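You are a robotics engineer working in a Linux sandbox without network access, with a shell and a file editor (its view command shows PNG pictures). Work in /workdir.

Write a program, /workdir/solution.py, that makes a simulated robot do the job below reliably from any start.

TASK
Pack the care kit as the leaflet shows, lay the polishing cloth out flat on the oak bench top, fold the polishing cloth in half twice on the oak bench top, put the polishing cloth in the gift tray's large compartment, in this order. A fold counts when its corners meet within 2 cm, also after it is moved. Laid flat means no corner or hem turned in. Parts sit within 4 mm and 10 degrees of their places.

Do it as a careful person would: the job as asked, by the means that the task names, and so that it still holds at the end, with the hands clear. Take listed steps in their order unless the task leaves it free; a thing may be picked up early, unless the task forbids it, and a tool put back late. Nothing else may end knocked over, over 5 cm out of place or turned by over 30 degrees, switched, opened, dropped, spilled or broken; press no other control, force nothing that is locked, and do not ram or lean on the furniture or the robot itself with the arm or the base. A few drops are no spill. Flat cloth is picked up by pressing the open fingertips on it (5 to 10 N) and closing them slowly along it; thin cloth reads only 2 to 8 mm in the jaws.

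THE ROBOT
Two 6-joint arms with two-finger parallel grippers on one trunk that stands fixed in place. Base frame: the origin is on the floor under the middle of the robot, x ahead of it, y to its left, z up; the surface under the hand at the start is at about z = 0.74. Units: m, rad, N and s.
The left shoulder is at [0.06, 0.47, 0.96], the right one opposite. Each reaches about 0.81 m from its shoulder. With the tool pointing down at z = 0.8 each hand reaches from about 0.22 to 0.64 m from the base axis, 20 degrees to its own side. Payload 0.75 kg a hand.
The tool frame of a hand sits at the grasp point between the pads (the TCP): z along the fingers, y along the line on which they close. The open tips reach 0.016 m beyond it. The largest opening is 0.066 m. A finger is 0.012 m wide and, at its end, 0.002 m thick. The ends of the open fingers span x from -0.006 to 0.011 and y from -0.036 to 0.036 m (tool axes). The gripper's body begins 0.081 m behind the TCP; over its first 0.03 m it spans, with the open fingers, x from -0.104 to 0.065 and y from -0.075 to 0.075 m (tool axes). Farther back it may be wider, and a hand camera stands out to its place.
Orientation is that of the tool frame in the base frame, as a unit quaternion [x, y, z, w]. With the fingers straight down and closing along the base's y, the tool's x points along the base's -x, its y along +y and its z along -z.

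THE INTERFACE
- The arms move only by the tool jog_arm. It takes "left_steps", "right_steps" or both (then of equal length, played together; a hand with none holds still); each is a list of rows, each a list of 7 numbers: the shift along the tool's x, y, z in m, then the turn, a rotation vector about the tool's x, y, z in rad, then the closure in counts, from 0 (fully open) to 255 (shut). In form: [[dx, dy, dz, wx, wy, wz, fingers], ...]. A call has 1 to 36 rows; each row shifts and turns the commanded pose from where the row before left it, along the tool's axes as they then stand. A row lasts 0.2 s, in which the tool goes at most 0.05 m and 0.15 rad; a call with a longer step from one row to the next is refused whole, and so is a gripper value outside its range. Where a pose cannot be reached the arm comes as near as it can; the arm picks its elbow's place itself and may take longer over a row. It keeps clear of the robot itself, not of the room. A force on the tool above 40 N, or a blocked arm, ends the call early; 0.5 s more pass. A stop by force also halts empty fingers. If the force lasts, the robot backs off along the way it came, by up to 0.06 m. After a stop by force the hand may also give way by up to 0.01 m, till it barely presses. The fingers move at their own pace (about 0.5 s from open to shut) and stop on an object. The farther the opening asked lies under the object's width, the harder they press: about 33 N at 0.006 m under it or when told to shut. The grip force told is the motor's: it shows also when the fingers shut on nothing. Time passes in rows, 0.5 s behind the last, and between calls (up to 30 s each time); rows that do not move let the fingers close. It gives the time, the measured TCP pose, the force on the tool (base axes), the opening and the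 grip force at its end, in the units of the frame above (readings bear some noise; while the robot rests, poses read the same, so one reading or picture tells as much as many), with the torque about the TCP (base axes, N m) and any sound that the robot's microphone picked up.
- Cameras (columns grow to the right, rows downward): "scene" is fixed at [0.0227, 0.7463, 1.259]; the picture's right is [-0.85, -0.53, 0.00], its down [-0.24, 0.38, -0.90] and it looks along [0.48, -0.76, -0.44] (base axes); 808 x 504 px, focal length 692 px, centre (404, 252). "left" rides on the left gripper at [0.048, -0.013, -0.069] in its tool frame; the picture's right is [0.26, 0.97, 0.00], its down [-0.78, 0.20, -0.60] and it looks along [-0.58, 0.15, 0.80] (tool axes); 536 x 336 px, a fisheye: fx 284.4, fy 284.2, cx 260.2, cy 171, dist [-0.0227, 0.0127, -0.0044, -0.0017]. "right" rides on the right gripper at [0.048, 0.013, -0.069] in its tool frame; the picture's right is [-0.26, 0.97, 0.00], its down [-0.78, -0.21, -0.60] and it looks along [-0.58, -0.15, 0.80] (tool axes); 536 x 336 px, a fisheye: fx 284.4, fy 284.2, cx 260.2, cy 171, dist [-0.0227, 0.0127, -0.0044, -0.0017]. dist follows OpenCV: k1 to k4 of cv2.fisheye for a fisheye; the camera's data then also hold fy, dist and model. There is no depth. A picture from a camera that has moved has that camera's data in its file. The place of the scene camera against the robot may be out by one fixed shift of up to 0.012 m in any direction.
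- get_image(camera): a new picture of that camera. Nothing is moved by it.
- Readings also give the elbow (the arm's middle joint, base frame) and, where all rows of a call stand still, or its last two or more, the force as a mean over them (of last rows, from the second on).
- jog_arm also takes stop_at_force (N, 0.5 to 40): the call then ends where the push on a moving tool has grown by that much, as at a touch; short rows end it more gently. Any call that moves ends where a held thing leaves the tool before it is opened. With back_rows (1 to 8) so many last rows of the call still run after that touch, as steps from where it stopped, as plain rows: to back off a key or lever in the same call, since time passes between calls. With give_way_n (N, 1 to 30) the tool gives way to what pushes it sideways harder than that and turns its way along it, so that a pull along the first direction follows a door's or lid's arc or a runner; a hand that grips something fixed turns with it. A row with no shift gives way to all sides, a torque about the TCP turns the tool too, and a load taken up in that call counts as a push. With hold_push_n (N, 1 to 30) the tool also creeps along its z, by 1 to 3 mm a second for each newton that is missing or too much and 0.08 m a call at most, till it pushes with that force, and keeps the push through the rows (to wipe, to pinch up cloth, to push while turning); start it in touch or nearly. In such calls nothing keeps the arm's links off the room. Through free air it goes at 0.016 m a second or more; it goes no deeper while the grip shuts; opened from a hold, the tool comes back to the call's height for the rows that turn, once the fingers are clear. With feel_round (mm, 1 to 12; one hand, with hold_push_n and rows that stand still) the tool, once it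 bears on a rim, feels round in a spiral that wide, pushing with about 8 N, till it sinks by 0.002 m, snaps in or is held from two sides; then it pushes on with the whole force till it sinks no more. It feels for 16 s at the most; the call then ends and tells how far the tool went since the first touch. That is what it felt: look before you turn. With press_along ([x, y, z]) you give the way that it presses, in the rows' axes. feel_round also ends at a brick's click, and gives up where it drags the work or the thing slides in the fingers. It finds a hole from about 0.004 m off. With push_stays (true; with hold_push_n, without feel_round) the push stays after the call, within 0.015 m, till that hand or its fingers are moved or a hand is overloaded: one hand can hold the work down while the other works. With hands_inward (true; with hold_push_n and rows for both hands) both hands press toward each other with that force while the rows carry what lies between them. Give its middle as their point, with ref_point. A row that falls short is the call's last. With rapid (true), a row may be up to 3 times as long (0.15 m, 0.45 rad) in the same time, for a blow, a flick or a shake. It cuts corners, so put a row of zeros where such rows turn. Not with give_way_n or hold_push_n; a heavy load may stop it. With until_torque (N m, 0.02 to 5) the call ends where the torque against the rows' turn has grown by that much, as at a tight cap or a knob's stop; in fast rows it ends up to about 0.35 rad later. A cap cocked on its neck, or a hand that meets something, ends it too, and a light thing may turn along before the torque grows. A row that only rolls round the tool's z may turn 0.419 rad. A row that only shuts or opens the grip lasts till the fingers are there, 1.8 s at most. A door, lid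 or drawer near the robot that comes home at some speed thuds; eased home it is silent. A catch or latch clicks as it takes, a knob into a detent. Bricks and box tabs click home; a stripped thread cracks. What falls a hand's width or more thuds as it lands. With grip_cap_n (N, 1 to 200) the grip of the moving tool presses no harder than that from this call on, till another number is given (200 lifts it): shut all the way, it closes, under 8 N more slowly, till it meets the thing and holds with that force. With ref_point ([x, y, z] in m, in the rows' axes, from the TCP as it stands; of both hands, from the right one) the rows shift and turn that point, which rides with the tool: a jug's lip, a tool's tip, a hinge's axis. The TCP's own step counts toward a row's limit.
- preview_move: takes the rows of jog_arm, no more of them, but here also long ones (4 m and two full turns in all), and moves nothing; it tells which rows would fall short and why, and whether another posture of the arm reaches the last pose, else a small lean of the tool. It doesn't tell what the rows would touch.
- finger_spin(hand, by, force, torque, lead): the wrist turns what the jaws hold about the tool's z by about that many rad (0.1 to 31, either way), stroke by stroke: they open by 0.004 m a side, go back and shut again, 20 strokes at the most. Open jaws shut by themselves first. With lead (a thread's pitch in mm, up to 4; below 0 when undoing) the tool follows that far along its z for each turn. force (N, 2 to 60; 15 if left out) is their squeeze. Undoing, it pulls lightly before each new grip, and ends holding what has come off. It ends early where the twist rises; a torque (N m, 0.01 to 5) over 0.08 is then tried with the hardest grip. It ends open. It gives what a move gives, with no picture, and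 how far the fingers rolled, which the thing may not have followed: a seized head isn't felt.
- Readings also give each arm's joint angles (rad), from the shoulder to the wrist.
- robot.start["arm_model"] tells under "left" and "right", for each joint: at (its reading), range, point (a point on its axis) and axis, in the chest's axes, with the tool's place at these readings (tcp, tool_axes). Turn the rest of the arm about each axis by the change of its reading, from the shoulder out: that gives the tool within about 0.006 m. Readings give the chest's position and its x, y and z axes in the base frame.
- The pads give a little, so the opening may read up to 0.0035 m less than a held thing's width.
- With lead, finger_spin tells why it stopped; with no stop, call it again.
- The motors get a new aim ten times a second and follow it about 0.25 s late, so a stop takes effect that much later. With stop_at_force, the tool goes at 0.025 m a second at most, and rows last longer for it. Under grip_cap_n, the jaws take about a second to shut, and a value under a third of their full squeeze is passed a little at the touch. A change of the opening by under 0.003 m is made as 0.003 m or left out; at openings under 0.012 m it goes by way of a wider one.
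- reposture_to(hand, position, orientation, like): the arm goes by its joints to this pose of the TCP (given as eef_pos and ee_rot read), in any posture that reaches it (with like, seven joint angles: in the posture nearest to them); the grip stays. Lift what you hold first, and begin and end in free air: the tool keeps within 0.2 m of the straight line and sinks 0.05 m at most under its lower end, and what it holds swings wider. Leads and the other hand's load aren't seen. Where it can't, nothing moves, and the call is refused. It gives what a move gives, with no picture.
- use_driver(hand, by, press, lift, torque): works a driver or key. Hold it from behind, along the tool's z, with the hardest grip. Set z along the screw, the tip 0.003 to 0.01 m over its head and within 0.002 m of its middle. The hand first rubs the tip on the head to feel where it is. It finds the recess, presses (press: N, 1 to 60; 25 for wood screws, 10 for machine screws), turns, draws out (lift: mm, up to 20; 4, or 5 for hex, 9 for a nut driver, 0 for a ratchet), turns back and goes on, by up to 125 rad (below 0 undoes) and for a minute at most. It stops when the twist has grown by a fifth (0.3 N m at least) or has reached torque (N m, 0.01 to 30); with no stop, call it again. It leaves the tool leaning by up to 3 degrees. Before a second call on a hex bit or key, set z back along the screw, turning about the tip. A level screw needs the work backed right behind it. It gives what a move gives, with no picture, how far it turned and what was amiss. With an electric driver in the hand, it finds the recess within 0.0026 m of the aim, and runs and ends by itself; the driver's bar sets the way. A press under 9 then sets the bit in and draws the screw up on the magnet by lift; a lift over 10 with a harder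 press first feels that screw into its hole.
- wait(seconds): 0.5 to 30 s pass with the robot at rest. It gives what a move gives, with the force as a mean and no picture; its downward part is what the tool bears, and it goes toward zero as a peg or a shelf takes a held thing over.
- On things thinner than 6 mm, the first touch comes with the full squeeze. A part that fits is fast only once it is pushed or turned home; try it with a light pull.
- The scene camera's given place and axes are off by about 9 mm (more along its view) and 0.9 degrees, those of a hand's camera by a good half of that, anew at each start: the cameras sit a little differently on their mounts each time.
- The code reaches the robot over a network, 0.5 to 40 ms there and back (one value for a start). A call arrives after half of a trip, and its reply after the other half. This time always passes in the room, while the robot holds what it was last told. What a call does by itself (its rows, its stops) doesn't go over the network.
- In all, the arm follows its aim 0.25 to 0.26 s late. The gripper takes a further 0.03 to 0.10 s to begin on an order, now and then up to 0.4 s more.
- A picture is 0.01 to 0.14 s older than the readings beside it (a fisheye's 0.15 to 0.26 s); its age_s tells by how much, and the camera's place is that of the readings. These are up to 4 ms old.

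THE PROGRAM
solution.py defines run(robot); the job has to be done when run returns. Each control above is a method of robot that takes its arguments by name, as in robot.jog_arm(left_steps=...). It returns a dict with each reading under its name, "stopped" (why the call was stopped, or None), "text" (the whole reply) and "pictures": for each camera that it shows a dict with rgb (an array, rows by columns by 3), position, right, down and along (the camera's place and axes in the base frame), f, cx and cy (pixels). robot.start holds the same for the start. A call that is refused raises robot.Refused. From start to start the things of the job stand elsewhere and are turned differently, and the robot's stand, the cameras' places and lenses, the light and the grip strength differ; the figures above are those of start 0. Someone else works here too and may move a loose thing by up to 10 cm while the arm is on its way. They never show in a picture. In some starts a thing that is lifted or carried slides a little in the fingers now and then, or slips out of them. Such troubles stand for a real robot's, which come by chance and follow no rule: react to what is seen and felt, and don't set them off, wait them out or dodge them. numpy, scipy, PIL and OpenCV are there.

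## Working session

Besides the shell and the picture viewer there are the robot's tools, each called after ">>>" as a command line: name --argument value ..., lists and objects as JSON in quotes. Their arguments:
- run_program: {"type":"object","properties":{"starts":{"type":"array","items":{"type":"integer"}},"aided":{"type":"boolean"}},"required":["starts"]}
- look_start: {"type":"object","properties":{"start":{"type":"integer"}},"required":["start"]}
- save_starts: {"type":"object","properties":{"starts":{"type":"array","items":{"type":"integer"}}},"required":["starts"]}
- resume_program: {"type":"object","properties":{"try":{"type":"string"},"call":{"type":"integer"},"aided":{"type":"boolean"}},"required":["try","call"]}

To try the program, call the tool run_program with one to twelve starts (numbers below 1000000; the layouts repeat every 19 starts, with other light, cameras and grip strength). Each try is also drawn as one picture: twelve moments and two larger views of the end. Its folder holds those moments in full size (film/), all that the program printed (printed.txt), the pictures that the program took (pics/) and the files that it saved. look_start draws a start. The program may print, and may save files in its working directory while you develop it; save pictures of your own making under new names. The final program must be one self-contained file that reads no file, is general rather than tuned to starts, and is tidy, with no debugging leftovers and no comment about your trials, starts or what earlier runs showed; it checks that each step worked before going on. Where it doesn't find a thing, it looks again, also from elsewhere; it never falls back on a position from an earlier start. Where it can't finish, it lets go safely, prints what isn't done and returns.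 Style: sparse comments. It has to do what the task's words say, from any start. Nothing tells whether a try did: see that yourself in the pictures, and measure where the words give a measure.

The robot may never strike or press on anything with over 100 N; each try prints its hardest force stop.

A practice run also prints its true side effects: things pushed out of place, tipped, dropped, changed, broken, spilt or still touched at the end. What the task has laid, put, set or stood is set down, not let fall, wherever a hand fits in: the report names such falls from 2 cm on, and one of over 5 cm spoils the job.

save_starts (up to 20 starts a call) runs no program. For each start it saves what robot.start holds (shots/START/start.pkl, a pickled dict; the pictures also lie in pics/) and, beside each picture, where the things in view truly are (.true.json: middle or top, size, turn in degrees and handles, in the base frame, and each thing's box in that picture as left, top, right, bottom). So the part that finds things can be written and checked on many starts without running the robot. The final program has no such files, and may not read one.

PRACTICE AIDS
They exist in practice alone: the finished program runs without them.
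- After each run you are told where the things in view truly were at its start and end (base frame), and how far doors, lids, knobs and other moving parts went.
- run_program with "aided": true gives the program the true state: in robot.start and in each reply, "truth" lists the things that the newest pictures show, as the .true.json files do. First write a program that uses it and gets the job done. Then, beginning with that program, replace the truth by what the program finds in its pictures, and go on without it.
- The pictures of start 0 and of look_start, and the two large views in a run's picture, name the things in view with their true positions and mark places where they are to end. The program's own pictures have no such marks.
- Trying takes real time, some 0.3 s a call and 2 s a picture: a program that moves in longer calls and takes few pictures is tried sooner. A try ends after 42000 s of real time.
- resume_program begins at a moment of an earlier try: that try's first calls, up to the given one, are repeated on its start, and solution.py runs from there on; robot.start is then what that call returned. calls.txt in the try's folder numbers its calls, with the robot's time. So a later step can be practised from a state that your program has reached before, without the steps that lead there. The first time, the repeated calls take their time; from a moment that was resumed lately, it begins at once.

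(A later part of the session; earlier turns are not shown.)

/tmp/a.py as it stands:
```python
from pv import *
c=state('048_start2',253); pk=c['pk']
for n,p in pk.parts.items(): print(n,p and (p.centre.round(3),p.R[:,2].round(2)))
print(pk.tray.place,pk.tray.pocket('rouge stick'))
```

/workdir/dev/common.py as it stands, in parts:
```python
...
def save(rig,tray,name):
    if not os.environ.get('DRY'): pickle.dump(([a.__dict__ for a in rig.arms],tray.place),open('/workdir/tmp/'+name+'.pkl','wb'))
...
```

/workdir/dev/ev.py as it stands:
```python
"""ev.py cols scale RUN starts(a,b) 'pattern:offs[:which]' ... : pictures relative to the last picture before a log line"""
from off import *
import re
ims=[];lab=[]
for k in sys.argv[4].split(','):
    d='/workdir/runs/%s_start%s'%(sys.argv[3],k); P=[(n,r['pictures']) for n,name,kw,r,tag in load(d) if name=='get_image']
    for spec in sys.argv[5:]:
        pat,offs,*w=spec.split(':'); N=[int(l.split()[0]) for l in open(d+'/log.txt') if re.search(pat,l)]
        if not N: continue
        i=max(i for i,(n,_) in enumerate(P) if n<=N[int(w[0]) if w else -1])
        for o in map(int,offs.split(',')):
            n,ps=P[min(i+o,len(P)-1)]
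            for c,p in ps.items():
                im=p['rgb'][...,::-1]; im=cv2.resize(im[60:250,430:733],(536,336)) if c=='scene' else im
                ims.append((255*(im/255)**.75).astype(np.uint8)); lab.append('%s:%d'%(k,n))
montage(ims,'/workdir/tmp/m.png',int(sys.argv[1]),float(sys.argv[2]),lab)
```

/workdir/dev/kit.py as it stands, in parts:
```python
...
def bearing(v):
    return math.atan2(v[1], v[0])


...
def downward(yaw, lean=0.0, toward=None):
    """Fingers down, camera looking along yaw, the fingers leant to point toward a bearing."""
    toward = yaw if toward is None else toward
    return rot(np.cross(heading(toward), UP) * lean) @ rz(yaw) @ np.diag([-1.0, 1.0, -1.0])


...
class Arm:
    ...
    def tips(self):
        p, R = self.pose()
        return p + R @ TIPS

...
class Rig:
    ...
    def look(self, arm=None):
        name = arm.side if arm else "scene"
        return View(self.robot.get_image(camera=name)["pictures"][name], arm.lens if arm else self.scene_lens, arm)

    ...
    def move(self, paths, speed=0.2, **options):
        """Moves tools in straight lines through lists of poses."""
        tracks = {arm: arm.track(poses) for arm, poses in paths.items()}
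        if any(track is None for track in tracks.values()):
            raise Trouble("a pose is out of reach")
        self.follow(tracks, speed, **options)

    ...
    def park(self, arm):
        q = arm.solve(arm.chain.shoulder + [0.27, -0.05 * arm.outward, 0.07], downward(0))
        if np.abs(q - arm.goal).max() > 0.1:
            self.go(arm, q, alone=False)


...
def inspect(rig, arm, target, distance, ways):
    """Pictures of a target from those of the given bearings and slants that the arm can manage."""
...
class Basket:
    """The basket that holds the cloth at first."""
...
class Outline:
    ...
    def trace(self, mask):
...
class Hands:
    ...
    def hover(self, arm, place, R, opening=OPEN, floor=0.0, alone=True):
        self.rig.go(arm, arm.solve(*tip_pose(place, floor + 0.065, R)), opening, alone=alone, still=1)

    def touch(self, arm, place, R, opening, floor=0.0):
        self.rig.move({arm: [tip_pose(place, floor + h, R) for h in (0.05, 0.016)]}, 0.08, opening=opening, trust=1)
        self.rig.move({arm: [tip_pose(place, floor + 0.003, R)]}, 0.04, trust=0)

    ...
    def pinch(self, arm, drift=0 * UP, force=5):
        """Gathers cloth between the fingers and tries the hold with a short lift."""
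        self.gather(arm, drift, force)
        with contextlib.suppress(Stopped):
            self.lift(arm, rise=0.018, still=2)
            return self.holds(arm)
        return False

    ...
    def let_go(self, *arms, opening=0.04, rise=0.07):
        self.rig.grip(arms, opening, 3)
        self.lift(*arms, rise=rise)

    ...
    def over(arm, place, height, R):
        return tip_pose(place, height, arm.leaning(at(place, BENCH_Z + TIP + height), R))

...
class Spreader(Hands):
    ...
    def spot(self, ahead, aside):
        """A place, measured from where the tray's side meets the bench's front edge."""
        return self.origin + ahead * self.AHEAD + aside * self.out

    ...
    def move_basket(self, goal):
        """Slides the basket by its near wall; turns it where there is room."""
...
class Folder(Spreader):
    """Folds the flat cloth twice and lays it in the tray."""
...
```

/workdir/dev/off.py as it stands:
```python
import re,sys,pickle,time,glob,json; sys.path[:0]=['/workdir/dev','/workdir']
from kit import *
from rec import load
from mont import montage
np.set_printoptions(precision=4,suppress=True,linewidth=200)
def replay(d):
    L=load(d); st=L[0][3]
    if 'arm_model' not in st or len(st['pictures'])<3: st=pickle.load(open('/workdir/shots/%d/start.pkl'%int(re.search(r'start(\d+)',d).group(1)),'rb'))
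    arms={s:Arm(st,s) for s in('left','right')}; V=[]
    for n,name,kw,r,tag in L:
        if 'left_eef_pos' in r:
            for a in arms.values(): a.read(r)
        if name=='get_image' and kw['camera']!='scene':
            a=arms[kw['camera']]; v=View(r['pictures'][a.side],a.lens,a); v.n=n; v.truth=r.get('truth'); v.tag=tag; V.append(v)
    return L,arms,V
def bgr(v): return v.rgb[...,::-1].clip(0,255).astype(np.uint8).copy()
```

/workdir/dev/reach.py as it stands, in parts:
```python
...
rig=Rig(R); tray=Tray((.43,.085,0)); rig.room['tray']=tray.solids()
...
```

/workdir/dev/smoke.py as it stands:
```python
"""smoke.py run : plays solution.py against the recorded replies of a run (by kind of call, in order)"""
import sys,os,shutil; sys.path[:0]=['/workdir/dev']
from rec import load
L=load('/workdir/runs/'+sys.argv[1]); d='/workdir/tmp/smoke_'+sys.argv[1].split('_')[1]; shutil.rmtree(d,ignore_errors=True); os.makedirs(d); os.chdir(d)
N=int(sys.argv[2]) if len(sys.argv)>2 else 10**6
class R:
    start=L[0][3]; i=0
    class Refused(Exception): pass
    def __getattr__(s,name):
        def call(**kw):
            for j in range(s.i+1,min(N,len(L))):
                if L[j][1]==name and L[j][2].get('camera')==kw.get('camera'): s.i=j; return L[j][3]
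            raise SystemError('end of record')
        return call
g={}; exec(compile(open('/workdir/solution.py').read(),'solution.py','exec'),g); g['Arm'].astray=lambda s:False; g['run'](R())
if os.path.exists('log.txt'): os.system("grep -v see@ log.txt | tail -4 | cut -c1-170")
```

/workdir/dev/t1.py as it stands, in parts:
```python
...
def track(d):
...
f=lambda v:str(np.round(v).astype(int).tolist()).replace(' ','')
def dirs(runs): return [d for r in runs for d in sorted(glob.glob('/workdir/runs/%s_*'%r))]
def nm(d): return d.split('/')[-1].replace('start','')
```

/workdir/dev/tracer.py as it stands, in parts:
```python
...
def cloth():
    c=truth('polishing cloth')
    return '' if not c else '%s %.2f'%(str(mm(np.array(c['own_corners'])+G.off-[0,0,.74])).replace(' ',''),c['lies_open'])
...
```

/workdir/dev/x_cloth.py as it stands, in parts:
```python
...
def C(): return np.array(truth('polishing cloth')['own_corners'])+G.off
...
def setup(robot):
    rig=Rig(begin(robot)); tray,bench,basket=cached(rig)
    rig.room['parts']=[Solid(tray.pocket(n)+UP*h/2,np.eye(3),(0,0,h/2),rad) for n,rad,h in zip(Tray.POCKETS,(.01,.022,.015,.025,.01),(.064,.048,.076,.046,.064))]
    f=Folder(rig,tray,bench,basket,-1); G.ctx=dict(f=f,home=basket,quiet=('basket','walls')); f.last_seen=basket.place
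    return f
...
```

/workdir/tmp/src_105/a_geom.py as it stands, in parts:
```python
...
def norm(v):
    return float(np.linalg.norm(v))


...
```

View /workdir/tmp/m.png

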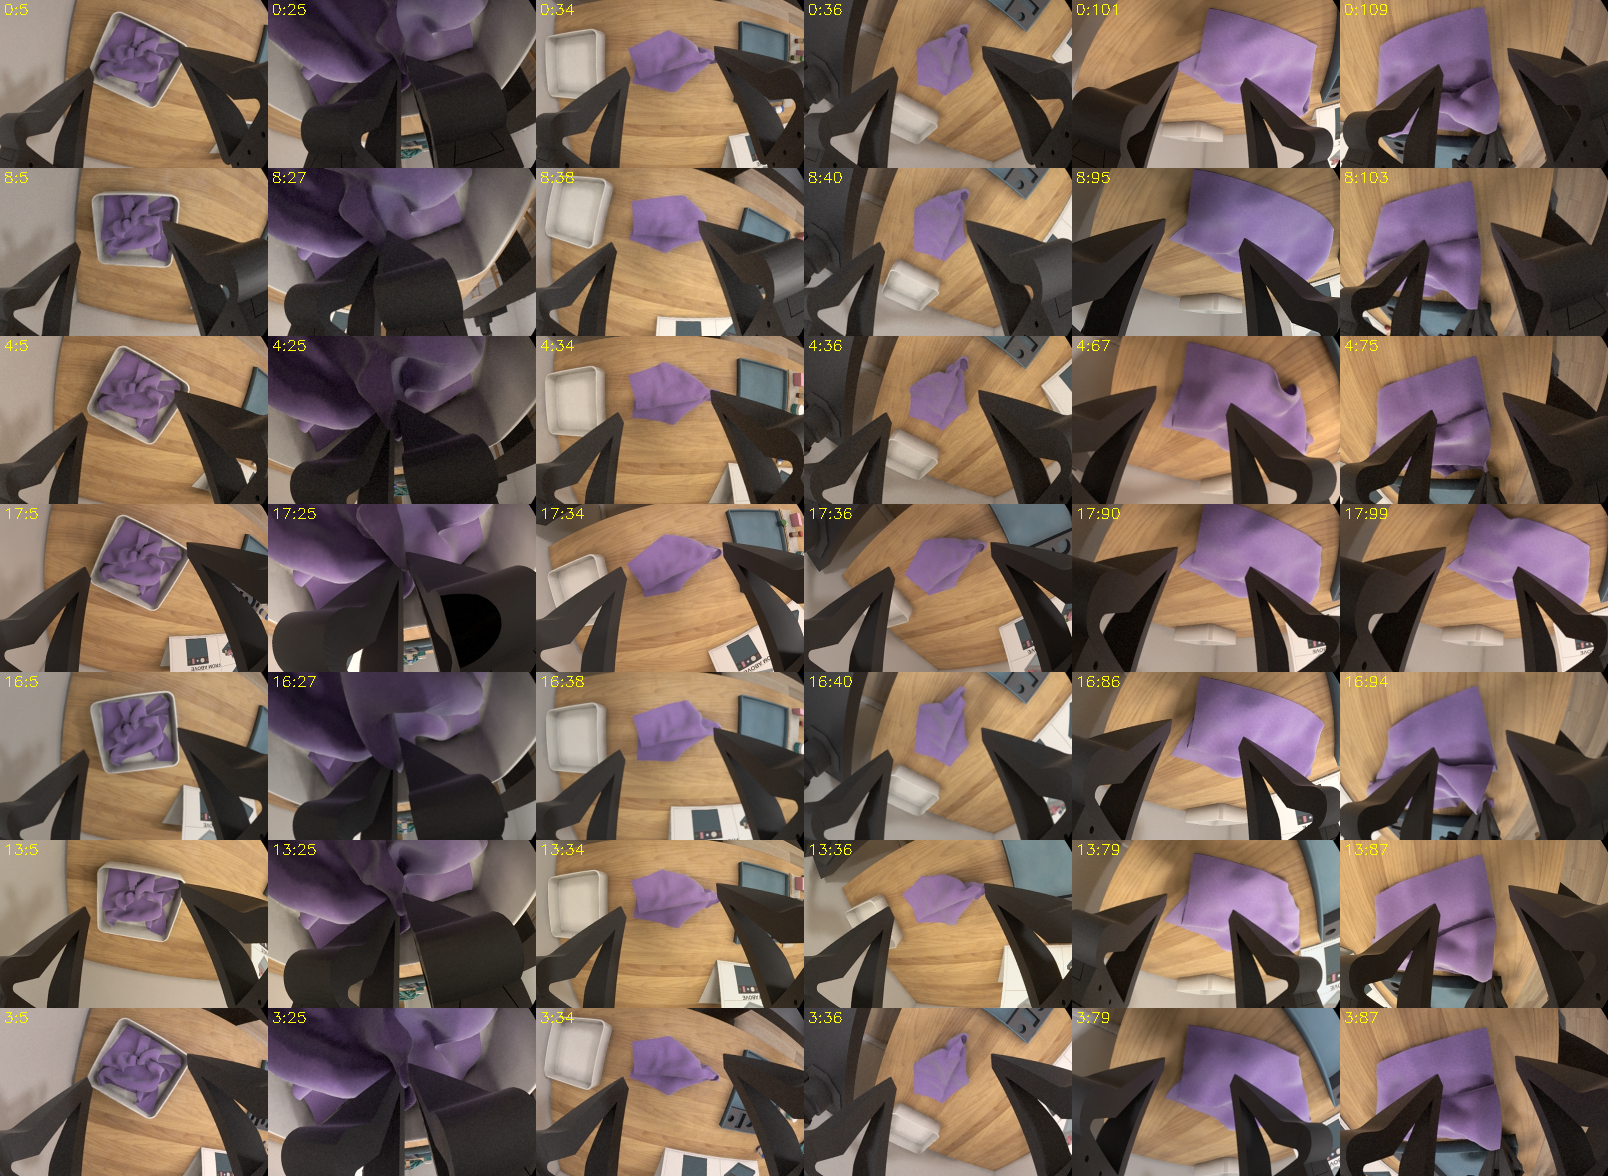

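```bash
cd /workdir/dev; cat mk.py; cat x_r.py; sed -n '/^def viewpoint/,/^def survey/p' ../src/f_survey.py; sed -n '/^class Basket/,/def find/p' ../src/g_bench.py; sed -n '/^def downward/,/^def /p' ../src/a_geom.py
cat > t5.py <<'EOF'
from t1 import *
R=[]
for d in dirs(sys.argv[1:]):
    X=[x for x in track(d) if x['name']=='jog_arm']; D=[x for x in X if x['tag']=='draw_out'][:8]; Ly=[x for x in X if x['tag']=='lay']
    if not Ly: continue
    e=[x for x in X if x['tag']=='tow' and x['n']>Ly[0]['n']][4]['c']; sh=norm((e[1]-e[3])[:2])-396
    R.append((sh,' '.join([nm(d).ljust(6),*[f(x['c'][1]-x['tips'][1]) for x in D[2:7]],'w%.1f'%D[4]['w'][1],'hang',f([norm(Ly[0]['c'][1]-Ly[0]['c'][k]) for k in (0,2)]),'%d z%d'%(sh,e[1,2])])))
for _,s in sorted(R): print(s)
EOF
python3 t5.py 107 109
```

```text
"""mk.py file : solution.py = head of x_cloth.py + file"""
import sys
open('/workdir/solution.py','w').write(open('/workdir/dev/x_cloth.py').read().split('#MAIN')[0]+open(sys.argv[1]).read())
V=[(0.0,.06,0),(0.015,.06,0),(-.02,.06,1),(-.005,.035,0)]
def draw_out(self):
    off,depth,high=V[start_no()%4]; arm, leave = self.main, -self.out
    self.move_basket(Basket(self.spot(0.19, 0.49), 0.0))
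    middle, R = self.basket.place + off * self.AHEAD, downward(bearing(leave), 0.4)
    for depth in (depth,depth-.01):
        self.hover(arm, middle + depth * leave, R, 0.04, 0.03)
        self.touch(arm, middle + depth * leave, R, 0.04, 0.007)
        if self.pinch(arm):
            self.last_seen, self.tail = middle + 0.3 * leave, -leave
            path = (0.06, 0.1), (0.135, 0.11), (0.24, 0.065), (0.33, 0.03), (0.395, 0.02), (0.395, 0.012)
            if high: path=(0.06, 0.13), (0.135, 0.14), (0.24, 0.1), (0.33, 0.08), (0.395, 0.05)
            self.rig.move({arm: [self.over(arm, middle + far * leave, height, R) for far, height in path]}, 0.1)
            self.let_go(arm, rise=0.09)
            return self.see_basket()
        self.let_go(arm)
    raise Trouble("no")
Folder.draw_out=draw_out; trace(Folder,'draw_out')
_lay=Folder.lay
def lay(s,w): _lay(s,w); s.see(); raise SystemError('done')
Folder.lay=lay; LIMIT=230
@guarded
def run(robot): setup(robot).spread()
def viewpoint(rig, arm, target, distance, toward, slant, yaw=None, ray=(-0.35, 0.0, 0.94)):
    """Joint angles from which the hand's camera looks at a target, slanted toward a bearing, or nearly so."""
    options = []
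    for relax in (0, 0.15, 0.3, 0.45, 0.6, 0.9):
        sight = heading(toward) * math.sin(slant) - UP * math.cos(slant)
        sight = sight + relax * unit(at(target - arm.chain.shoulder, 0))
        for turn in np.arange(-3, 3.1, 0.25):
            R = swing(downward(turn) @ ray, sight) @ downward(turn)
            q = arm.solve(arm.facing(target, distance, R, ray), R, 0.005)
            if q is not None and abs(q[3]) < 1.4 and q[4] > 0.25:
                options.append((8 * relax + (np.abs(q - arm.goal).max() if yaw is None else 2 * abs(wrap(turn - yaw))), q))
    options.sort(key=lambda option: option[0])
    return next((q for _, q in options if rig.arm_gap(arm, q, OPEN) > 0.025 and rig.apart(arm, q) > 0.025), None)


def inspect(rig, arm, target, distance, ways):
    """Pictures of a target from those of the given bearings and slants that the arm can manage."""
    views = []
    for toward, slant in ways:
        with contextlib.suppress(Trouble):
            rig.go(arm, viewpoint(rig, arm, target, distance, toward, slant), OPEN, alone=False, still=1)
            views.append(rig.look(arm))
    return views


def sweep(rig, ahead):
    """Pictures of the whole bench from high up."""
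    views = []
    for aside, leans in ((0.2, (-0.12, 0.25, 0.6)), (0.46, (0.6, 0.25, -0.12))):
        for lean in leans:
            tracks = {}
            for arm in rig.arms:
                R = downward(0, lean)
                tracks[arm] = [arm.solve(np.array([ahead, aside * arm.outward, 1.27]) + arm.chain.hand * R[:, 2], R)]
            rig.follow(tracks, opening=OPEN, still=1)
            views += [rig.look(arm) for arm in rig.arms]
    return views


def survey(rig):
class Basket:
    """The basket that holds the cloth at first."""
    RIM, HEIGHT = np.array([0.093, 0.098]), 0.06

    def __init__(self, place, yaw):
        self.place, self.yaw = place, yaw

    @classmethod
    def find(cls, views, near, facing=0.0):
def downward(yaw, lean=0.0, toward=None):
    """Fingers down, camera looking along yaw, the fingers leant to point toward a bearing."""
    toward = yaw if toward is None else toward
    return rot(np.cross(heading(toward), UP) * lean) @ rz(yaw) @ np.diag([-1.0, 1.0, -1.0])


def blend(R0, R1, share):
107_14 [-13,72,-27] [-4,76,-28] [-4,79,-33] [-1,78,-90] [-78,18,-92] w24.4 hang [243,220] -104 z9
107_17 [19,75,-29] [4,77,-26] [4,81,-32] [6,82,-92] [-66,16,-90] w24.3 hang [225,224] -90 z29
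109_3  [26,71,-29] [4,75,-28] [3,78,-31] [3,78,-91] [-64,15,-93] w24.3 hang [212,237] -86 z1
109_16 [-24,72,-28] [6,76,-29] [6,80,-32] [8,80,-91] [-68,19,-91] w24.2 hang [251,220] -65 z19
107_15 [25,71,-28] [2,76,-27] [3,78,-31] [2,79,-91] [-71,20,-90] w24.6 hang [178,231] -53 z2
107_18 [-7,77,-30] [0,78,-28] [-1,81,-33] [3,82,-91] [-75,19,-91] w24.1 hang [250,233] -50 z16
109_17 [19,75,-28] [4,89,-31] [5,91,-32] [5,92,-92] [-68,18,-90] w24.3 hang [248,194] -41 z17
109_13 [-1,78,-28] [3,78,-28] [3,81,-33] [4,82,-91] [-68,19,-92] w23.8 hang [257,200] -40 z27
109_12 [22,76,-28] [2,79,-28] [2,82,-32] [3,81,-91] [-70,20,-90] w24.1 hang [253,240] -37 z8
107_13 [-1,79,-26] [3,79,-26] [2,82,-34] [4,83,-92] [-68,19,-93] w23.8 hang [261,252] -35 z26
107_4  [20,73,-28] [-1,78,-28] [-1,81,-32] [0,82,-91] [-72,18,-91] w24.1 hang [252,241] -26 z10
107_2  [-5,76,-28] [4,77,-26] [4,80,-31] [5,80,-91] [-68,17,-91] w24.6 hang [257,218] -24 z24
107_16 [-24,72,-28] [6,77,-28] [6,80,-32] [9,79,-91] [-68,18,-91] w24.2 hang [222,234] -22 z2
109_14 [-13,74,-27] [-4,77,-26] [-4,79,-33] [-2,79,-92] [-78,18,-91] w24.4 hang [214,223] -16 z1
109_6  [-2,73,-28] [0,73,-27] [0,78,-32] [1,79,-91] [-73,15,-90] w24.2 hang [237,224] -16 z2
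107_10 [-21,71,-30] [10,75,-30] [10,77,-32] [11,77,-90] [-62,16,-93] w24.5 hang [260,220] -16 z2
107_6  [-1,74,-28] [1,73,-28] [1,79,-32] [2,79,-91] [-71,17,-90] w24.2 hang [256,258] -15 z3
109_4  [21,74,-27] [0,78,-26] [0,81,-31] [1,81,-90] [-73,18,-91] w24.4 hang [266,259] -14 z7
109_8  [-12,77,-28] [4,78,-29] [2,82,-32] [5,82,-91] [-69,23,-90] w23.6 hang [252,246] -14 z2
107_12 [21,73,-27] [1,77,-26] [1,81,-31] [2,79,-92] [-69,20,-90] w24.1 hang [256,216] -14 z5
109_1  [36,63,-30] [2,75,-28] [1,80,-32] [2,81,-91] [-71,18,-91] w24.0 hang [258,256] -12 z1
109_5  [50,58,-28] [5,74,-26] [5,76,-32] [7,76,-91] [-65,10,-90] w24.2 hang [240,222] -11 z3
109_0  [16,71,-29] [2,73,-27] [1,77,-32] [4,77,-90] [-71,19,-91] w24.2 hang [235,228] -10 z1
107_0  [15,71,-30] [2,72,-29] [1,77,-33] [4,77,-91] [-72,20,-92] w24.1 hang [262,238] -8 z1
```

```bash
cd /workdir/dev; sed -i "s/D=\[x for x in X if x\['tag'\]=='draw_out'\]\[:8\]/D=[x for x in X if x['tag']=='draw_out'][-7:]/" t5.py; python3 t5.py 107 109
cat > x_r.py <<'EOF'
def draw_out(self):
    arm, leave = self.main, -self.out
    self.move_basket(Basket(self.spot(0.19, 0.49), 0.0))
    middle, R = self.basket.place - .02 * self.AHEAD, downward(bearing(leave), 0.4)
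    def watch():
        inspect(self.rig,self.helper,arm.tips()+[-.03,0,-.03],.22,[(-1.1,1.05)]); self.rig.look(arm); log('step',mm(arm.tips()-[0,0,.74]),mm(C()-arm.tips()))
    for depth in (.06,):
        self.hover(arm, middle + depth * leave, R, 0.04, 0.03); self.rig.look(arm)
        self.touch(arm, middle + depth * leave, R, 0.04, 0.007)
        if self.pinch(arm):
            self.last_seen, self.tail = middle + 0.3 * leave, -leave
            path=(.06,.07),(0.06, 0.13), (0.135, 0.14), (0.24, 0.1), (0.33, 0.08), (0.395, 0.05)
            for far,height in path:
                if far>.1: self.rig.park(self.helper)
                self.rig.move({arm: [self.over(arm, middle + far * leave, height, R)]}, 0.1); watch()
            self.let_go(arm, rise=0.09)
            self.rig.park(self.helper)
            inspect(self.rig,arm,at(middle+.36*leave,.75),.17,[(0,.7),(1.3,.5)]); log('end',cloth())
Folder.draw_out=draw_out; trace(Folder,'draw_out')
@guarded
def run(robot): f=setup(robot); save(); f.draw_out()
EOF
python3 mk.py x_r.py; python3 smoke.py 107_start15 | tail -3
```

```text
107_14 [-77,24,-3] [-76,24,-21] [17,-50,-7] [23,-52,-7] [22,-50,-98] w3.2 hang [243,220] -104 z9
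107_17 [-50,9,0] [-60,17,-22] [2,-55,-10] [4,-57,-9] [5,-56,-96] w2.7 hang [225,224] -90 z29
109_3  [-69,28,-4] [-67,27,-20] [28,-36,-45] [26,-39,-48] [26,-41,-136] w4.0 hang [212,237] -86 z1
109_16 [-72,24,-6] [-72,25,-25] [-11,-22,-43] [-15,-22,-45] [-15,-24,-137] w3.1 hang [251,220] -65 z19
107_15 [-65,27,-4] [-66,27,-21] [61,-42,-8] [70,-50,-9] [72,-49,-96] w3.8 hang [178,231] -53 z2
107_18 [-68,24,-3] [-70,25,-21] [2,-40,-8] [10,-39,-8] [11,-39,-97] w3.2 hang [250,233] -50 z16
109_17 [-70,26,-3] [-69,27,-22] [7,-19,-44] [5,-22,-46] [4,-23,-136] w4.0 hang [248,194] -41 z17
109_13 [-63,28,-1] [-65,29,-21] [7,-33,-44] [6,-36,-46] [9,-37,-135] w3.5 hang [257,200] -40 z27
109_12 [-75,23,-8] [-73,24,-26] [-29,-61,-43] [-31,-64,-46] [-31,-65,-135] w3.4 hang [253,240] -37 z8
107_13 [-70,26,-4] [-68,27,-22] [-23,-45,-8] [-22,-48,-9] [-20,-48,-95] w3.1 hang [261,252] -35 z26
107_4  [-68,23,0] [-70,23,-25] [20,-49,-8] [27,-51,-9] [28,-52,-97] w3.4 hang [252,241] -26 z10
107_2  [-71,25,-5] [-69,25,-25] [4,-46,-7] [11,-44,-7] [13,-45,-96] w3.1 hang [257,218] -24 z24
107_16 [-72,24,-5] [-70,25,-25] [14,-58,-8] [13,-60,-7] [13,-60,-98] w3.4 hang [222,234] -22 z2
109_14 [-76,23,-3] [-74,26,-21] [12,-53,-44] [10,-55,-46] [10,-56,-138] w8.6 hang [214,223] -16 z1
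109_6  [-77,22,-7] [-74,21,-25] [6,-36,-46] [2,-40,-47] [4,-41,-136] w3.5 hang [237,224] -16 z2
107_10 [-63,25,-6] [-62,26,-25] [58,-48,-7] [64,-55,-8] [63,-56,-97] w3.4 hang [260,220] -16 z2
107_6  [-66,23,-6] [-67,23,-22] [56,-51,-10] [63,-59,-10] [64,-59,-97] w4.3 hang [256,258] -15 z3
109_4  [-70,21,-4] [-71,22,-23] [-27,-16,-41] [-28,-18,-42] [-26,-18,-133] w3.8 hang [266,259] -14 z7
109_8  [-69,28,-2] [-68,30,-20] [27,-36,-44] [26,-38,-45] [26,-39,-136] w4.0 hang [252,246] -14 z2
107_12 [-62,23,-2] [-57,26,-27] [-47,-67,-9] [-55,-67,-5] [-51,-66,-91] w3.5 hang [256,216] -14 z5
109_1  [-65,24,-2] [-68,25,-24] [34,-36,-44] [32,-39,-46] [32,-41,-136] w3.2 hang [258,256] -12 z1
109_5  [-53,16,4] [-51,18,-18] [-46,-30,-42] [-48,-32,-43] [-44,-32,-134] w2.5 hang [240,222] -11 z3
109_0  [-73,24,-6] [-70,27,-26] [24,-40,-44] [24,-43,-45] [24,-44,-136] w4.0 hang [235,228] -10 z1
107_0  [-75,28,-6] [-73,26,-28] [63,-42,-9] [72,-50,-8] [74,-50,-96] w3.6 hang [262,238] -8 z1
  13   39   see_basket@9  [445, -513] -0 w65.9/65.9 [[533,-422,42],[353,-435,5],[352,-607,8],[533,-572,6]] 0.42
  20   69   pinch right False 65.9 [137, 215, -195]
  20   69  draw_out@0   w65.9/65.9 [[458,-245,1],[493,-169,1],[354,-341,1],[571,-294,1]] 0.48
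```

>>> run_program --starts '[0,13,16,17]' --aided true

```text
start 0: the program ran to its end; ended at 88 s after 47 calls; force stops 0; side effects: care basket was pushed out of place; picture: runs/110_start0/film.png
truly, at the start (base frame, m): silver dip jar middle [0.445, 0.251, 0.772], turned 136.0 degrees; gem wash bottle middle [0.594, 0.18, 0.755], turned -173.0 degrees; rouge stick middle [0.316, 0.266, 0.78], turned 77.0 degrees; polish stick middle [0.387, 0.24, 0.78], turned 2.0 degrees; buffing block middle [0.367, 0.295, 0.771], turned 167.0 degrees; polishing cloth middle [0.572, -0.428, 0.759], its own corners [[0.676, -0.353, 0.781], [0.496, -0.334, 0.745], [0.464, -0.491, 0.745], [0.646, -0.5, 0.747]], 40% lying open; oak bench top top [0.645, 0.085, 0.74], turned -90.0 degrees; gift tray's large compartment top [0.396, 0.085, 0.745], turned -90.0 degrees; care goods board middle [0.44, 0.265, 0.744], turned -90.0 degrees; gift tray middle [0.43, 0.085, 0.753], turned -90.0 degrees; care kit leaflet middle [0.77, 0.198, 0.873], turned -87.0 degrees
truly, at the end (base frame, m): silver dip jar middle [0.445, 0.251, 0.772], turned 136.0 degrees; gem wash bottle middle [0.594, 0.18, 0.755], turned -173.0 degrees; rouge stick middle [0.316, 0.266, 0.78], turned 77.0 degrees; polish stick middle [0.387, 0.24, 0.78], turned 2.0 degrees; buffing block middle [0.367, 0.295, 0.771], turned 167.0 degrees; polishing cloth middle [0.436, -0.209, 0.754], its own corners [[0.461, -0.224, 0.741], [0.432, -0.149, 0.741], [0.39, -0.345, 0.741], [0.51, -0.326, 0.741]], 38% lying open; oak bench top top [0.645, 0.085, 0.74], turned -90.0 degrees; gift tray's large compartment top [0.396, 0.085, 0.745], turned -90.0 degrees; gift tray middle [0.43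, 0.085, 0.753], turned -90.0 degrees; care goods board middle [0.44, 0.265, 0.744], turned -90.0 degrees; small basket middle [0.442, -0.517, 0.77], turned -91.0 degrees

start 13: the program ran to its end; ended at 86 s after 47 calls; force stops 0; side effects: care basket was pushed out of place; picture: runs/110_start13/film.png
truly, at the start (base frame, m): silver dip jar middle [0.489, 0.235, 0.772], turned 81.0 degrees; gem wash bottle middle [0.398, 0.267, 0.786], turned -148.0 degrees; rouge stick middle [0.336, 0.341, 0.75], turned 180.0 degrees; polish stick middle [0.285, 0.35, 0.75], turned 6.0 degrees; buffing block middle [0.326, 0.265, 0.771], turned -90.0 degrees; polishing cloth middle [0.705, -0.418, 0.759], its own corners [[0.786, -0.319, 0.781], [0.607, -0.347, 0.745], [0.616, -0.507, 0.745], [0.795, -0.469, 0.747]], 40% lying open; oak bench top top [0.645, 0.085, 0.74], turned -90.0 degrees; gift tray's large compartment top [0.396, 0.085, 0.745], turned -90.0 degrees; gift tray middle [0.43, 0.085, 0.753], turned -90.0 degrees; care goods board middle [0.44, 0.265, 0.744], turned -90.0 degrees
truly, at the end (base frame, m): silver dip jar middle [0.489, 0.235, 0.772], turned 81.0 degrees; gem wash bottle middle [0.398, 0.267, 0.786], turned -148.0 degrees; rouge stick middle [0.336, 0.341, 0.75], turned 180.0 degrees; polish stick middle [0.285, 0.35, 0.75], turned 6.0 degrees; buffing block middle [0.326, 0.265, 0.771], turned -90.0 degrees; polishing cloth middle [0.431, -0.208, 0.753], its own corners [[0.438, -0.233, 0.741], [0.45, -0.155, 0.741], [0.378, -0.339, 0.741], [0.496, -0.329, 0.741]], 37% lying open; oak bench top top [0.645, 0.085, 0.74], turned -90.0 degrees; gift tray's large compartment top [0.396, 0.085, 0.745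], turned -90.0 degrees; gift tray middle [0.43, 0.085, 0.753], turned -90.0 degrees; small basket middle [0.442, -0.513, 0.77], turned -90.0 degrees; care goods board middle [0.44, 0.265, 0.744], turned -90.0 degrees; care kit leaflet middle [0.751, 0.112, 0.873], turned -101.0 degrees; teal t-shirt middle [0.627, 0.63, 0.766], its own corners (two of the hem, then the upper outer ends) [[0.604, 0.685, 0.746], [0.651, 0.66, 0.742], [0.593, 0.621, 0.741], [0.773, 0.632, 0.747]], the middle of its top edge [0.665, 0.591, 0.742], 20% lying open

start 16: the program ran to its end; ended at 91 s after 49 calls; force stops 0; side effects: care basket was pushed out of place; picture: runs/110_start16/film.png
truly, at the start (base frame, m): silver dip jar middle [0.446, 0.282, 0.772], turned -124.0 degrees; gem wash bottle middle [0.578, 0.291, 0.786], turned -110.0 degrees; rouge stick middle [0.343, 0.338, 0.75], turned 179.0 degrees; polish stick middle [0.526, 0.342, 0.75], turned 180.0 degrees; buffing block middle [0.306, 0.265, 0.771], turned 180.0 degrees; polishing cloth middle [0.532, -0.412, 0.759], its own corners [[0.575, -0.292, 0.781], [0.416, -0.378, 0.745], [0.477, -0.525, 0.745], [0.633, -0.431, 0.747]], 40% lying open; oak bench top top [0.645, 0.085, 0.74], turned -90.0 degrees; gift tray's large compartment top [0.396, 0.085, 0.745], turned -90.0 degrees; gift tray middle [0.43, 0.085, 0.753], turned -90.0 degrees; care goods board middle [0.444, 0.26, 0.744], turned -90.0 degrees; small basket middle [0.528, -0.413, 0.77], turned -67.0 degrees; care kit leaflet middle [0.76, -0.011, 0.873], turned -91.0 degrees
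truly, at the end (base frame, m): silver dip jar middle [0.446, 0.282, 0.772], turned -124.0 degrees; gem wash bottle middle [0.578, 0.291, 0.786], turned -110.0 degrees; rouge stick middle [0.343, 0.338, 0.75], turned 179.0 degrees; polish stick middle [0.526, 0.342, 0.75], turned 180.0 degrees; buffing block middle [0.306, 0.265, 0.771], turned 180.0 degrees; polishing cloth middle [0.433, -0.209, 0.755], its own corners [[0.441, -0.228, 0.741], [0.398, -0.126, 0.741], [0.389, -0.343, 0.741], [0.506, -0.328, 0.741]], 37% lying open; oak bench top top [0.645, 0.085, 0.74], turned -90.0 degrees; gift tray's large compartment top [0.396, 0.085, 0.745], turned -90.0 degrees; gift tray middle [0.43, 0.085, 0.753], turned -90.0 degrees; care goods board middle [0.444, 0.26, 0.744], turned -90.0 degrees; small basket middle [0.443, -0.514, 0.77], turned -90.0 degrees; care kit leaflet middle [0.76, -0.011, 0.873], turned -91.0 degrees

start 17: the program ran to its end; ended at 87 s after 47 calls; force stops 0; side effects: care basket was pushed out of place; picture: runs/110_start17/film.png
truly, at the start (base frame, m): silver dip jar middle [0.481, 0.285, 0.772], turned -170.0 degrees; gem wash bottle middle [0.542, 0.253, 0.786], turned 158.0 degrees; rouge stick middle [0.394, 0.254, 0.78], turned 77.0 degrees; polish stick middle [0.351, 0.206, 0.77], turned -150.0 degrees; buffing block middle [0.337, 0.291, 0.771], turned -96.0 degrees; polishing cloth middle [0.512, -0.339, 0.759], its own corners [[0.617, -0.265, 0.781], [0.437, -0.245, 0.745], [0.404, -0.401, 0.745], [0.586, -0.412, 0.747]], 40% lying open; oak bench top top [0.645, 0.085, 0.74], turned -90.0 degrees; gift tray's large compartment top [0.396, 0.085, 0.745], turned -90.0 degrees; care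 goods board middle [0.44, 0.265, 0.744], turned -90.0 degrees; gift tray middle [0.43, 0.085, 0.753], turned -90.0 degrees; small basket middle [0.509, -0.337, 0.77], turned -102.0 degrees
truly, at the end (base frame, m): silver dip jar middle [0.481, 0.285, 0.772], turned -170.0 degrees; gem wash bottle middle [0.542, 0.253, 0.786], turned 158.0 degrees; rouge stick middle [0.394, 0.254, 0.78], turned 77.0 degrees; polish stick middle [0.351, 0.206, 0.77], turned -150.0 degrees; buffing block middle [0.337, 0.291, 0.771], turned -96.0 degrees; polishing cloth middle [0.429, -0.207, 0.753], its own corners [[0.406, -0.234, 0.741], [0.452, -0.141, 0.741], [0.386, -0.343, 0.741], [0.488, -0.333, 0.741]], 40% lying open; oak bench top top [0.645, 0.085, 0.74], turned -90.0 degrees; gift tray's large compartment top [0.396, 0.085, 0.745], turned -90.0 degrees; gift tray middle [0.43, 0.085, 0.753], turned -90.0 degrees; small basket middle [0.442, -0.513, 0.77], turned -90.0 degrees; care goods board middle [0.44, 0.265, 0.744], turned -90.0 degrees; care kit leaflet middle [0.79, 0.068, 0.873], turned -78.0 degrees
```

```bash
cd /workdir/dev; grep -h step ../runs/110_start{13,16}/log.txt | tr -d ' '; python3 ev.py 4 0.75 110 13,16 'pinch:-1' 'step:-1:0' 'step:-1:1' 'step:-1:2' 'step:-1:3' 'step:-1:4' 'step:-1:5' ' end :0'
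```

```text
2140step[422,-454,72][[88,35,-48],[-38,35,-67],[-68,-147,-67],[112,-117,-67]]
2342step[422,-455,132][[14,32,-125],[-6,32,-85],[-68,-143,-127],[112,-117,-127]]
2646step[423,-379,142][[13,-59,-119],[5,15,-86],[-68,-133,-137],[88,-146,-137]]
3053step[422,-275,101][[35,-73,-100],[7,22,-87],[-40,-191,-96],[84,-173,-96]]
3564step[425,-186,79][[19,-89,-78],[18,-7,-78],[-47,-203,-78],[74,-196,-78]]
4074step[424,-121,51][[16,-112,-50],[28,-36,-50],[-44,-219,-50],[74,-209,-50]]
2344step[423,-454,73][[96,33,-45],[-42,34,-68],[-67,-146,-68],[114,-119,-68]]
2546step[424,-454,131][[31,34,-124],[-21,34,-79],[-67,-145,-126],[114,-119,-126]]
2850step[425,-381,142][[17,-60,-120],[-8,40,-82],[-68,-147,-137],[103,-139,-137]]
3257step[425,-277,99][[18,-75,-98],[-11,28,-84],[-31,-198,-94],[98,-145,-93]]
3768step[426,-187,79][[23,-88,-78],[-13,30,-78],[-31,-206,-78],[87,-192,-78]]
4278step[426,-122,49][[19,-105,-48],[-24,-3,-46],[-32,-220,-48],[84,-205,-48]]
```

View /workdir/tmp/m.png

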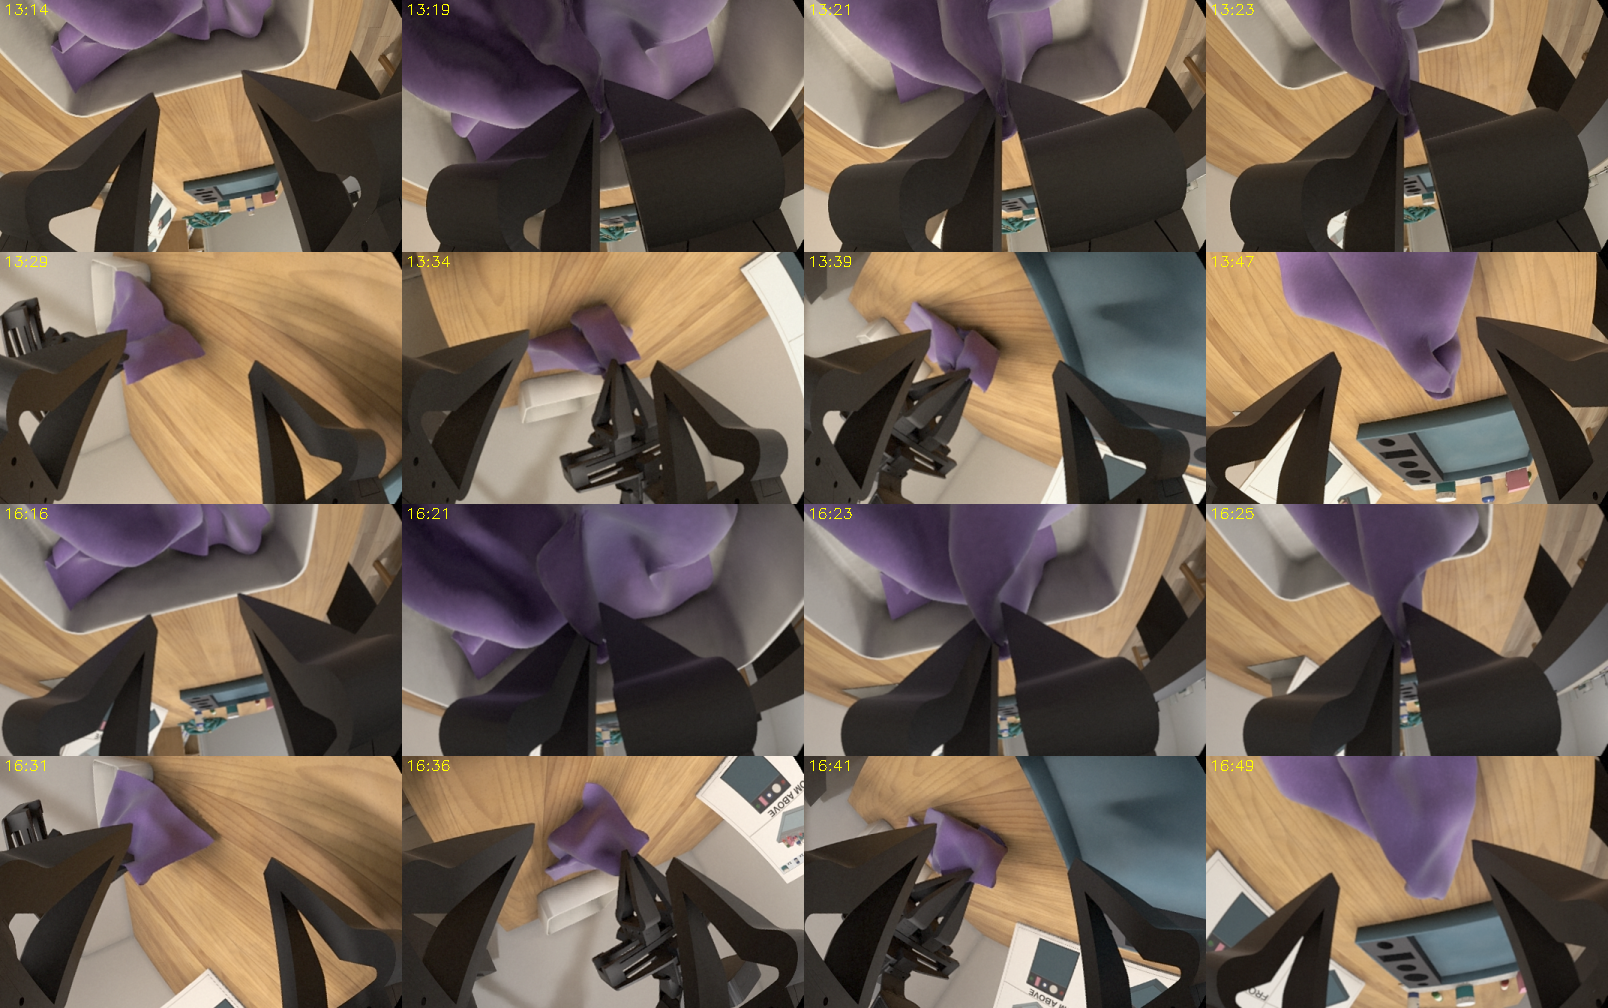

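```bash
cd /workdir/dev
cat > t6.py <<'EOF'
from t1 import *
for d in dirs(sys.argv[1:]):
    X=[x for x in track(d) if x['name']=='jog_arm' and x['tag']=='take_end']
    k=[i for i,x in enumerate(X) if x['arms']=='l']
    if not k: continue
    X=X[k[0]:]
    if len(X)<5: continue
    print(nm(d).ljust(6),'L',f(X[0]['tips'][0]),f(X[1]['tips'][0]),'R-L',f(X[3]['tips'][1]-X[3]['tips'][0]),'Lmoved',f(X[3]['tips'][0]-X[1]['tips'][0]),f(X[4]['tips'][0]-X[3]['tips'][0]),'R',f(X[4]['tips'][1]),f(X[4]['F'][1]))
print(X[4]['R'])
EOF
python3 t6.py 106 109; python3 ev.py 2 0.8 109 5 'take_end:0'; cat a.py | head -50
```

```text
106_0  L [342,-115,15] [349,-127,51] R-L [-5,-39,-23] Lmoved [0,-1,1] [0,0,0] R [373,-208,26] [6,7,-11]
106_1  L [352,-108,20] [355,-115,55] R-L [-12,-44,-25] Lmoved [0,0,0] [0,0,0] R [366,-208,25] [5,7,-10]
106_11 L [344,-112,18] [349,-122,56] R-L [-10,-44,-26] Lmoved [0,0,0] [0,0,0] R [373,-210,27] [6,8,-10]
106_4  L [343,-114,19] [345,-122,56] R-L [-7,-43,-27] Lmoved [0,0,0] [0,0,0] R [369,-211,27] [5,7,-10]
106_6  L [343,-111,19] [346,-121,54] R-L [-5,-43,-23] Lmoved [0,0,0] [0,0,0] R [374,-213,24] [4,6,-11]
106_7  L [345,-119,17] [350,-130,52] R-L [-11,-44,-19] Lmoved [0,0,0] [0,0,0] R [375,-219,25] [6,8,-11]
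106_8  L [348,-115,23] [352,-123,54] R-L [-12,-44,-24] Lmoved [0,0,0] [0,0,0] R [376,-207,27] [6,9,-10]
106_9  L [350,-111,17] [354,-120,55] R-L [-9,-44,-25] Lmoved [0,0,0] [0,0,0] R [372,-210,27] [5,7,-10]
109_0  L [348,-107,16] [352,-117,54] R-L [-12,-43,-22] Lmoved [0,0,0] [0,0,0] R [368,-206,25] [5,7,-11]
109_1  L [351,-111,19] [355,-122,55] R-L [-14,-43,-25] Lmoved [0,0,0] [0,0,0] R [367,-211,27] [5,5,-10]
109_13 L [354,-115,16] [357,-126,55] R-L [-13,-43,-25] Lmoved [0,0,0] [0,0,0] R [371,-207,25] [6,8,-11]
109_14 L [354,-115,20] [355,-124,48] R-L [-14,-44,-17] Lmoved [0,0,0] [0,0,0] R [375,-214,26] [5,7,-10]
109_16 L [349,-113,17] [353,-122,52] R-L [-10,-45,-23] Lmoved [0,0,0] [0,0,0] R [371,-212,28] [5,7,-9]
109_17 L [345,-112,16] [349,-125,57] R-L [-12,-44,-28] Lmoved [0,0,0] [0,0,0] R [369,-211,27] [5,9,-10]
109_4  L [346,-114,16] [352,-123,54] R-L [-13,-42,-23] Lmoved [0,0,0] [0,0,0] R [373,-212,26] [5,8,-9]
109_5  L [351,-122,13] [351,-133,53] R-L [-7,-44,-22] Lmoved [0,0,0] [-1,0,0] R [351,-171,22] [-2,-2,6]
109_6  L [346,-112,18] [351,-121,55] R-L [-10,-42,-23] Lmoved [0,0,0] [0,0,0] R [369,-214,25] [5,7,-11]
109_8  L [351,-112,22] [351,-121,54] R-L [-11,-44,-24] Lmoved [0,0,0] [0,0,0] R [371,-202,27] [5,8,-10]
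[array([[-1.    ,  0.0028, -0.0062],
       [ 0.0066,  0.6268, -0.7792],
       [ 0.0017, -0.7792, -0.6268]]), array([[ 0.0003, -0.7508,  0.6606],
       [-0.8976,  0.291 ,  0.3312],
       [-0.4409, -0.593 , -0.6738]])]
from stub import *
import os
class O(Outline):
    def __init__(s,c,half,yaw=0):
        s.z=.742; s.blur=np.zeros(s.PLAN.shape,np.float32); s.trace(s.PLAN.fill(rectangle(c,yaw,np.array(half)))); s.hidden=[]
    def refresh(s,v): return True
    def slide(s,v,way,d,far): return lambda p:p-way*(s.extreme(way)[0]-.128-max(bench.front+.062,.29))
SL=.17
for k in (5,14):
    rig,tray,bench,basket=make(k); packed(rig,tray); rig.look=lambda a=None:None
    f=Folder(rig,tray,bench,basket,-1); f.basket=Basket(f.spot(.47,.45),0.); rig.room['basket']=f.basket.solids()
    flat=lambda yaw=0,a=0,b=0:O(f.home+np.array([a+.12*yaw,b,0]),(.137,.137),yaw); strip=lambda yaw=0,a=0,b=0:O(f.spot(.475-f.origin[0]+a,.146+b),(.137,.069),yaw)
    f.see=lambda *a:(rig.park(f.helper),O(f.spot(.14,.23),(.07,.07)))[1]
    T={'pat':lambda:f.pat(O(at(tray.world([-.03,0,0]),0),(.066,.072)))}; f.shift=lambda o,*a:o
    for v in ((0,0,0),(.09,0,0),(-.09,0,0),(0,.011,0),(0,-.011,0),(0,0,.011),(0,0,-.011)):
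        T['f1%s'%(v,)]=lambda v=v:f.first_fold(flat(*v)); T['f2%s'%(v,)]=lambda v=v:f.second_fold(strip(v[0]*.8,*v[1:]))
    T['stow']=lambda:f.stow(O(f.spot(.12,.13),(.07,.07)))
    def heap(d,by,a=.05,b=.06):
        o=O(f.home,(.1,.1)); p=f.spot(a,b); u=rz(by)@f.out; v=rz(by)@f.AHEAD
        o.trace(o.PLAN.fill([q[:2] for q in (p,p+d/2*u+.015*v,p+d*u,p+d*u+.1*v,p+d/2*u+.24*v,p+.1*v-.01*u)]))
        c=[min(o.corners,key=lambda c:norm(c.place-q)) for q in (p,p+d*u)]; f.tow=lambda *a:None; w=f.take_pair(o,*c); f.lay(w)
    for v in itertools.product((.085,.11,.16),(-.2,.25,.69),(.02,.1)): T['pair%s'%(v,)]=lambda v=v:heap(*v)
    for i in range(4):
        for a,b in ((0,0),(.07,.03),(0,.24)): T['sm%s'%((i,a,b),)]=lambda i=i,o=flat(0,a,b):f.smooth(f.main,o.square()[i],unit(o.square()[i]-o.centre))
    for name,fn in T.items():
        if len(sys.argv)>1 and not re.match(sys.argv[1],name): continue
        try:
            rig.park(f.helper); rig.park(f.main); fn(); r=report(rig,.005)
            if r.get('apart',-9)>-7: del r['apart']
            if r: print(k,name,r)
        except Trouble as e:
            import traceback; print(k,name,e,getattr(Arm,'why',''),[(x.name,x.lineno) for x in traceback.extract_tb(e.__traceback__)][2:]); Arm.why=''; report(rig)
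            for a in rig.arms: put(a,(a.chain.shoulder+[.27,-.05*a.outward,.07],downward(0)))
```

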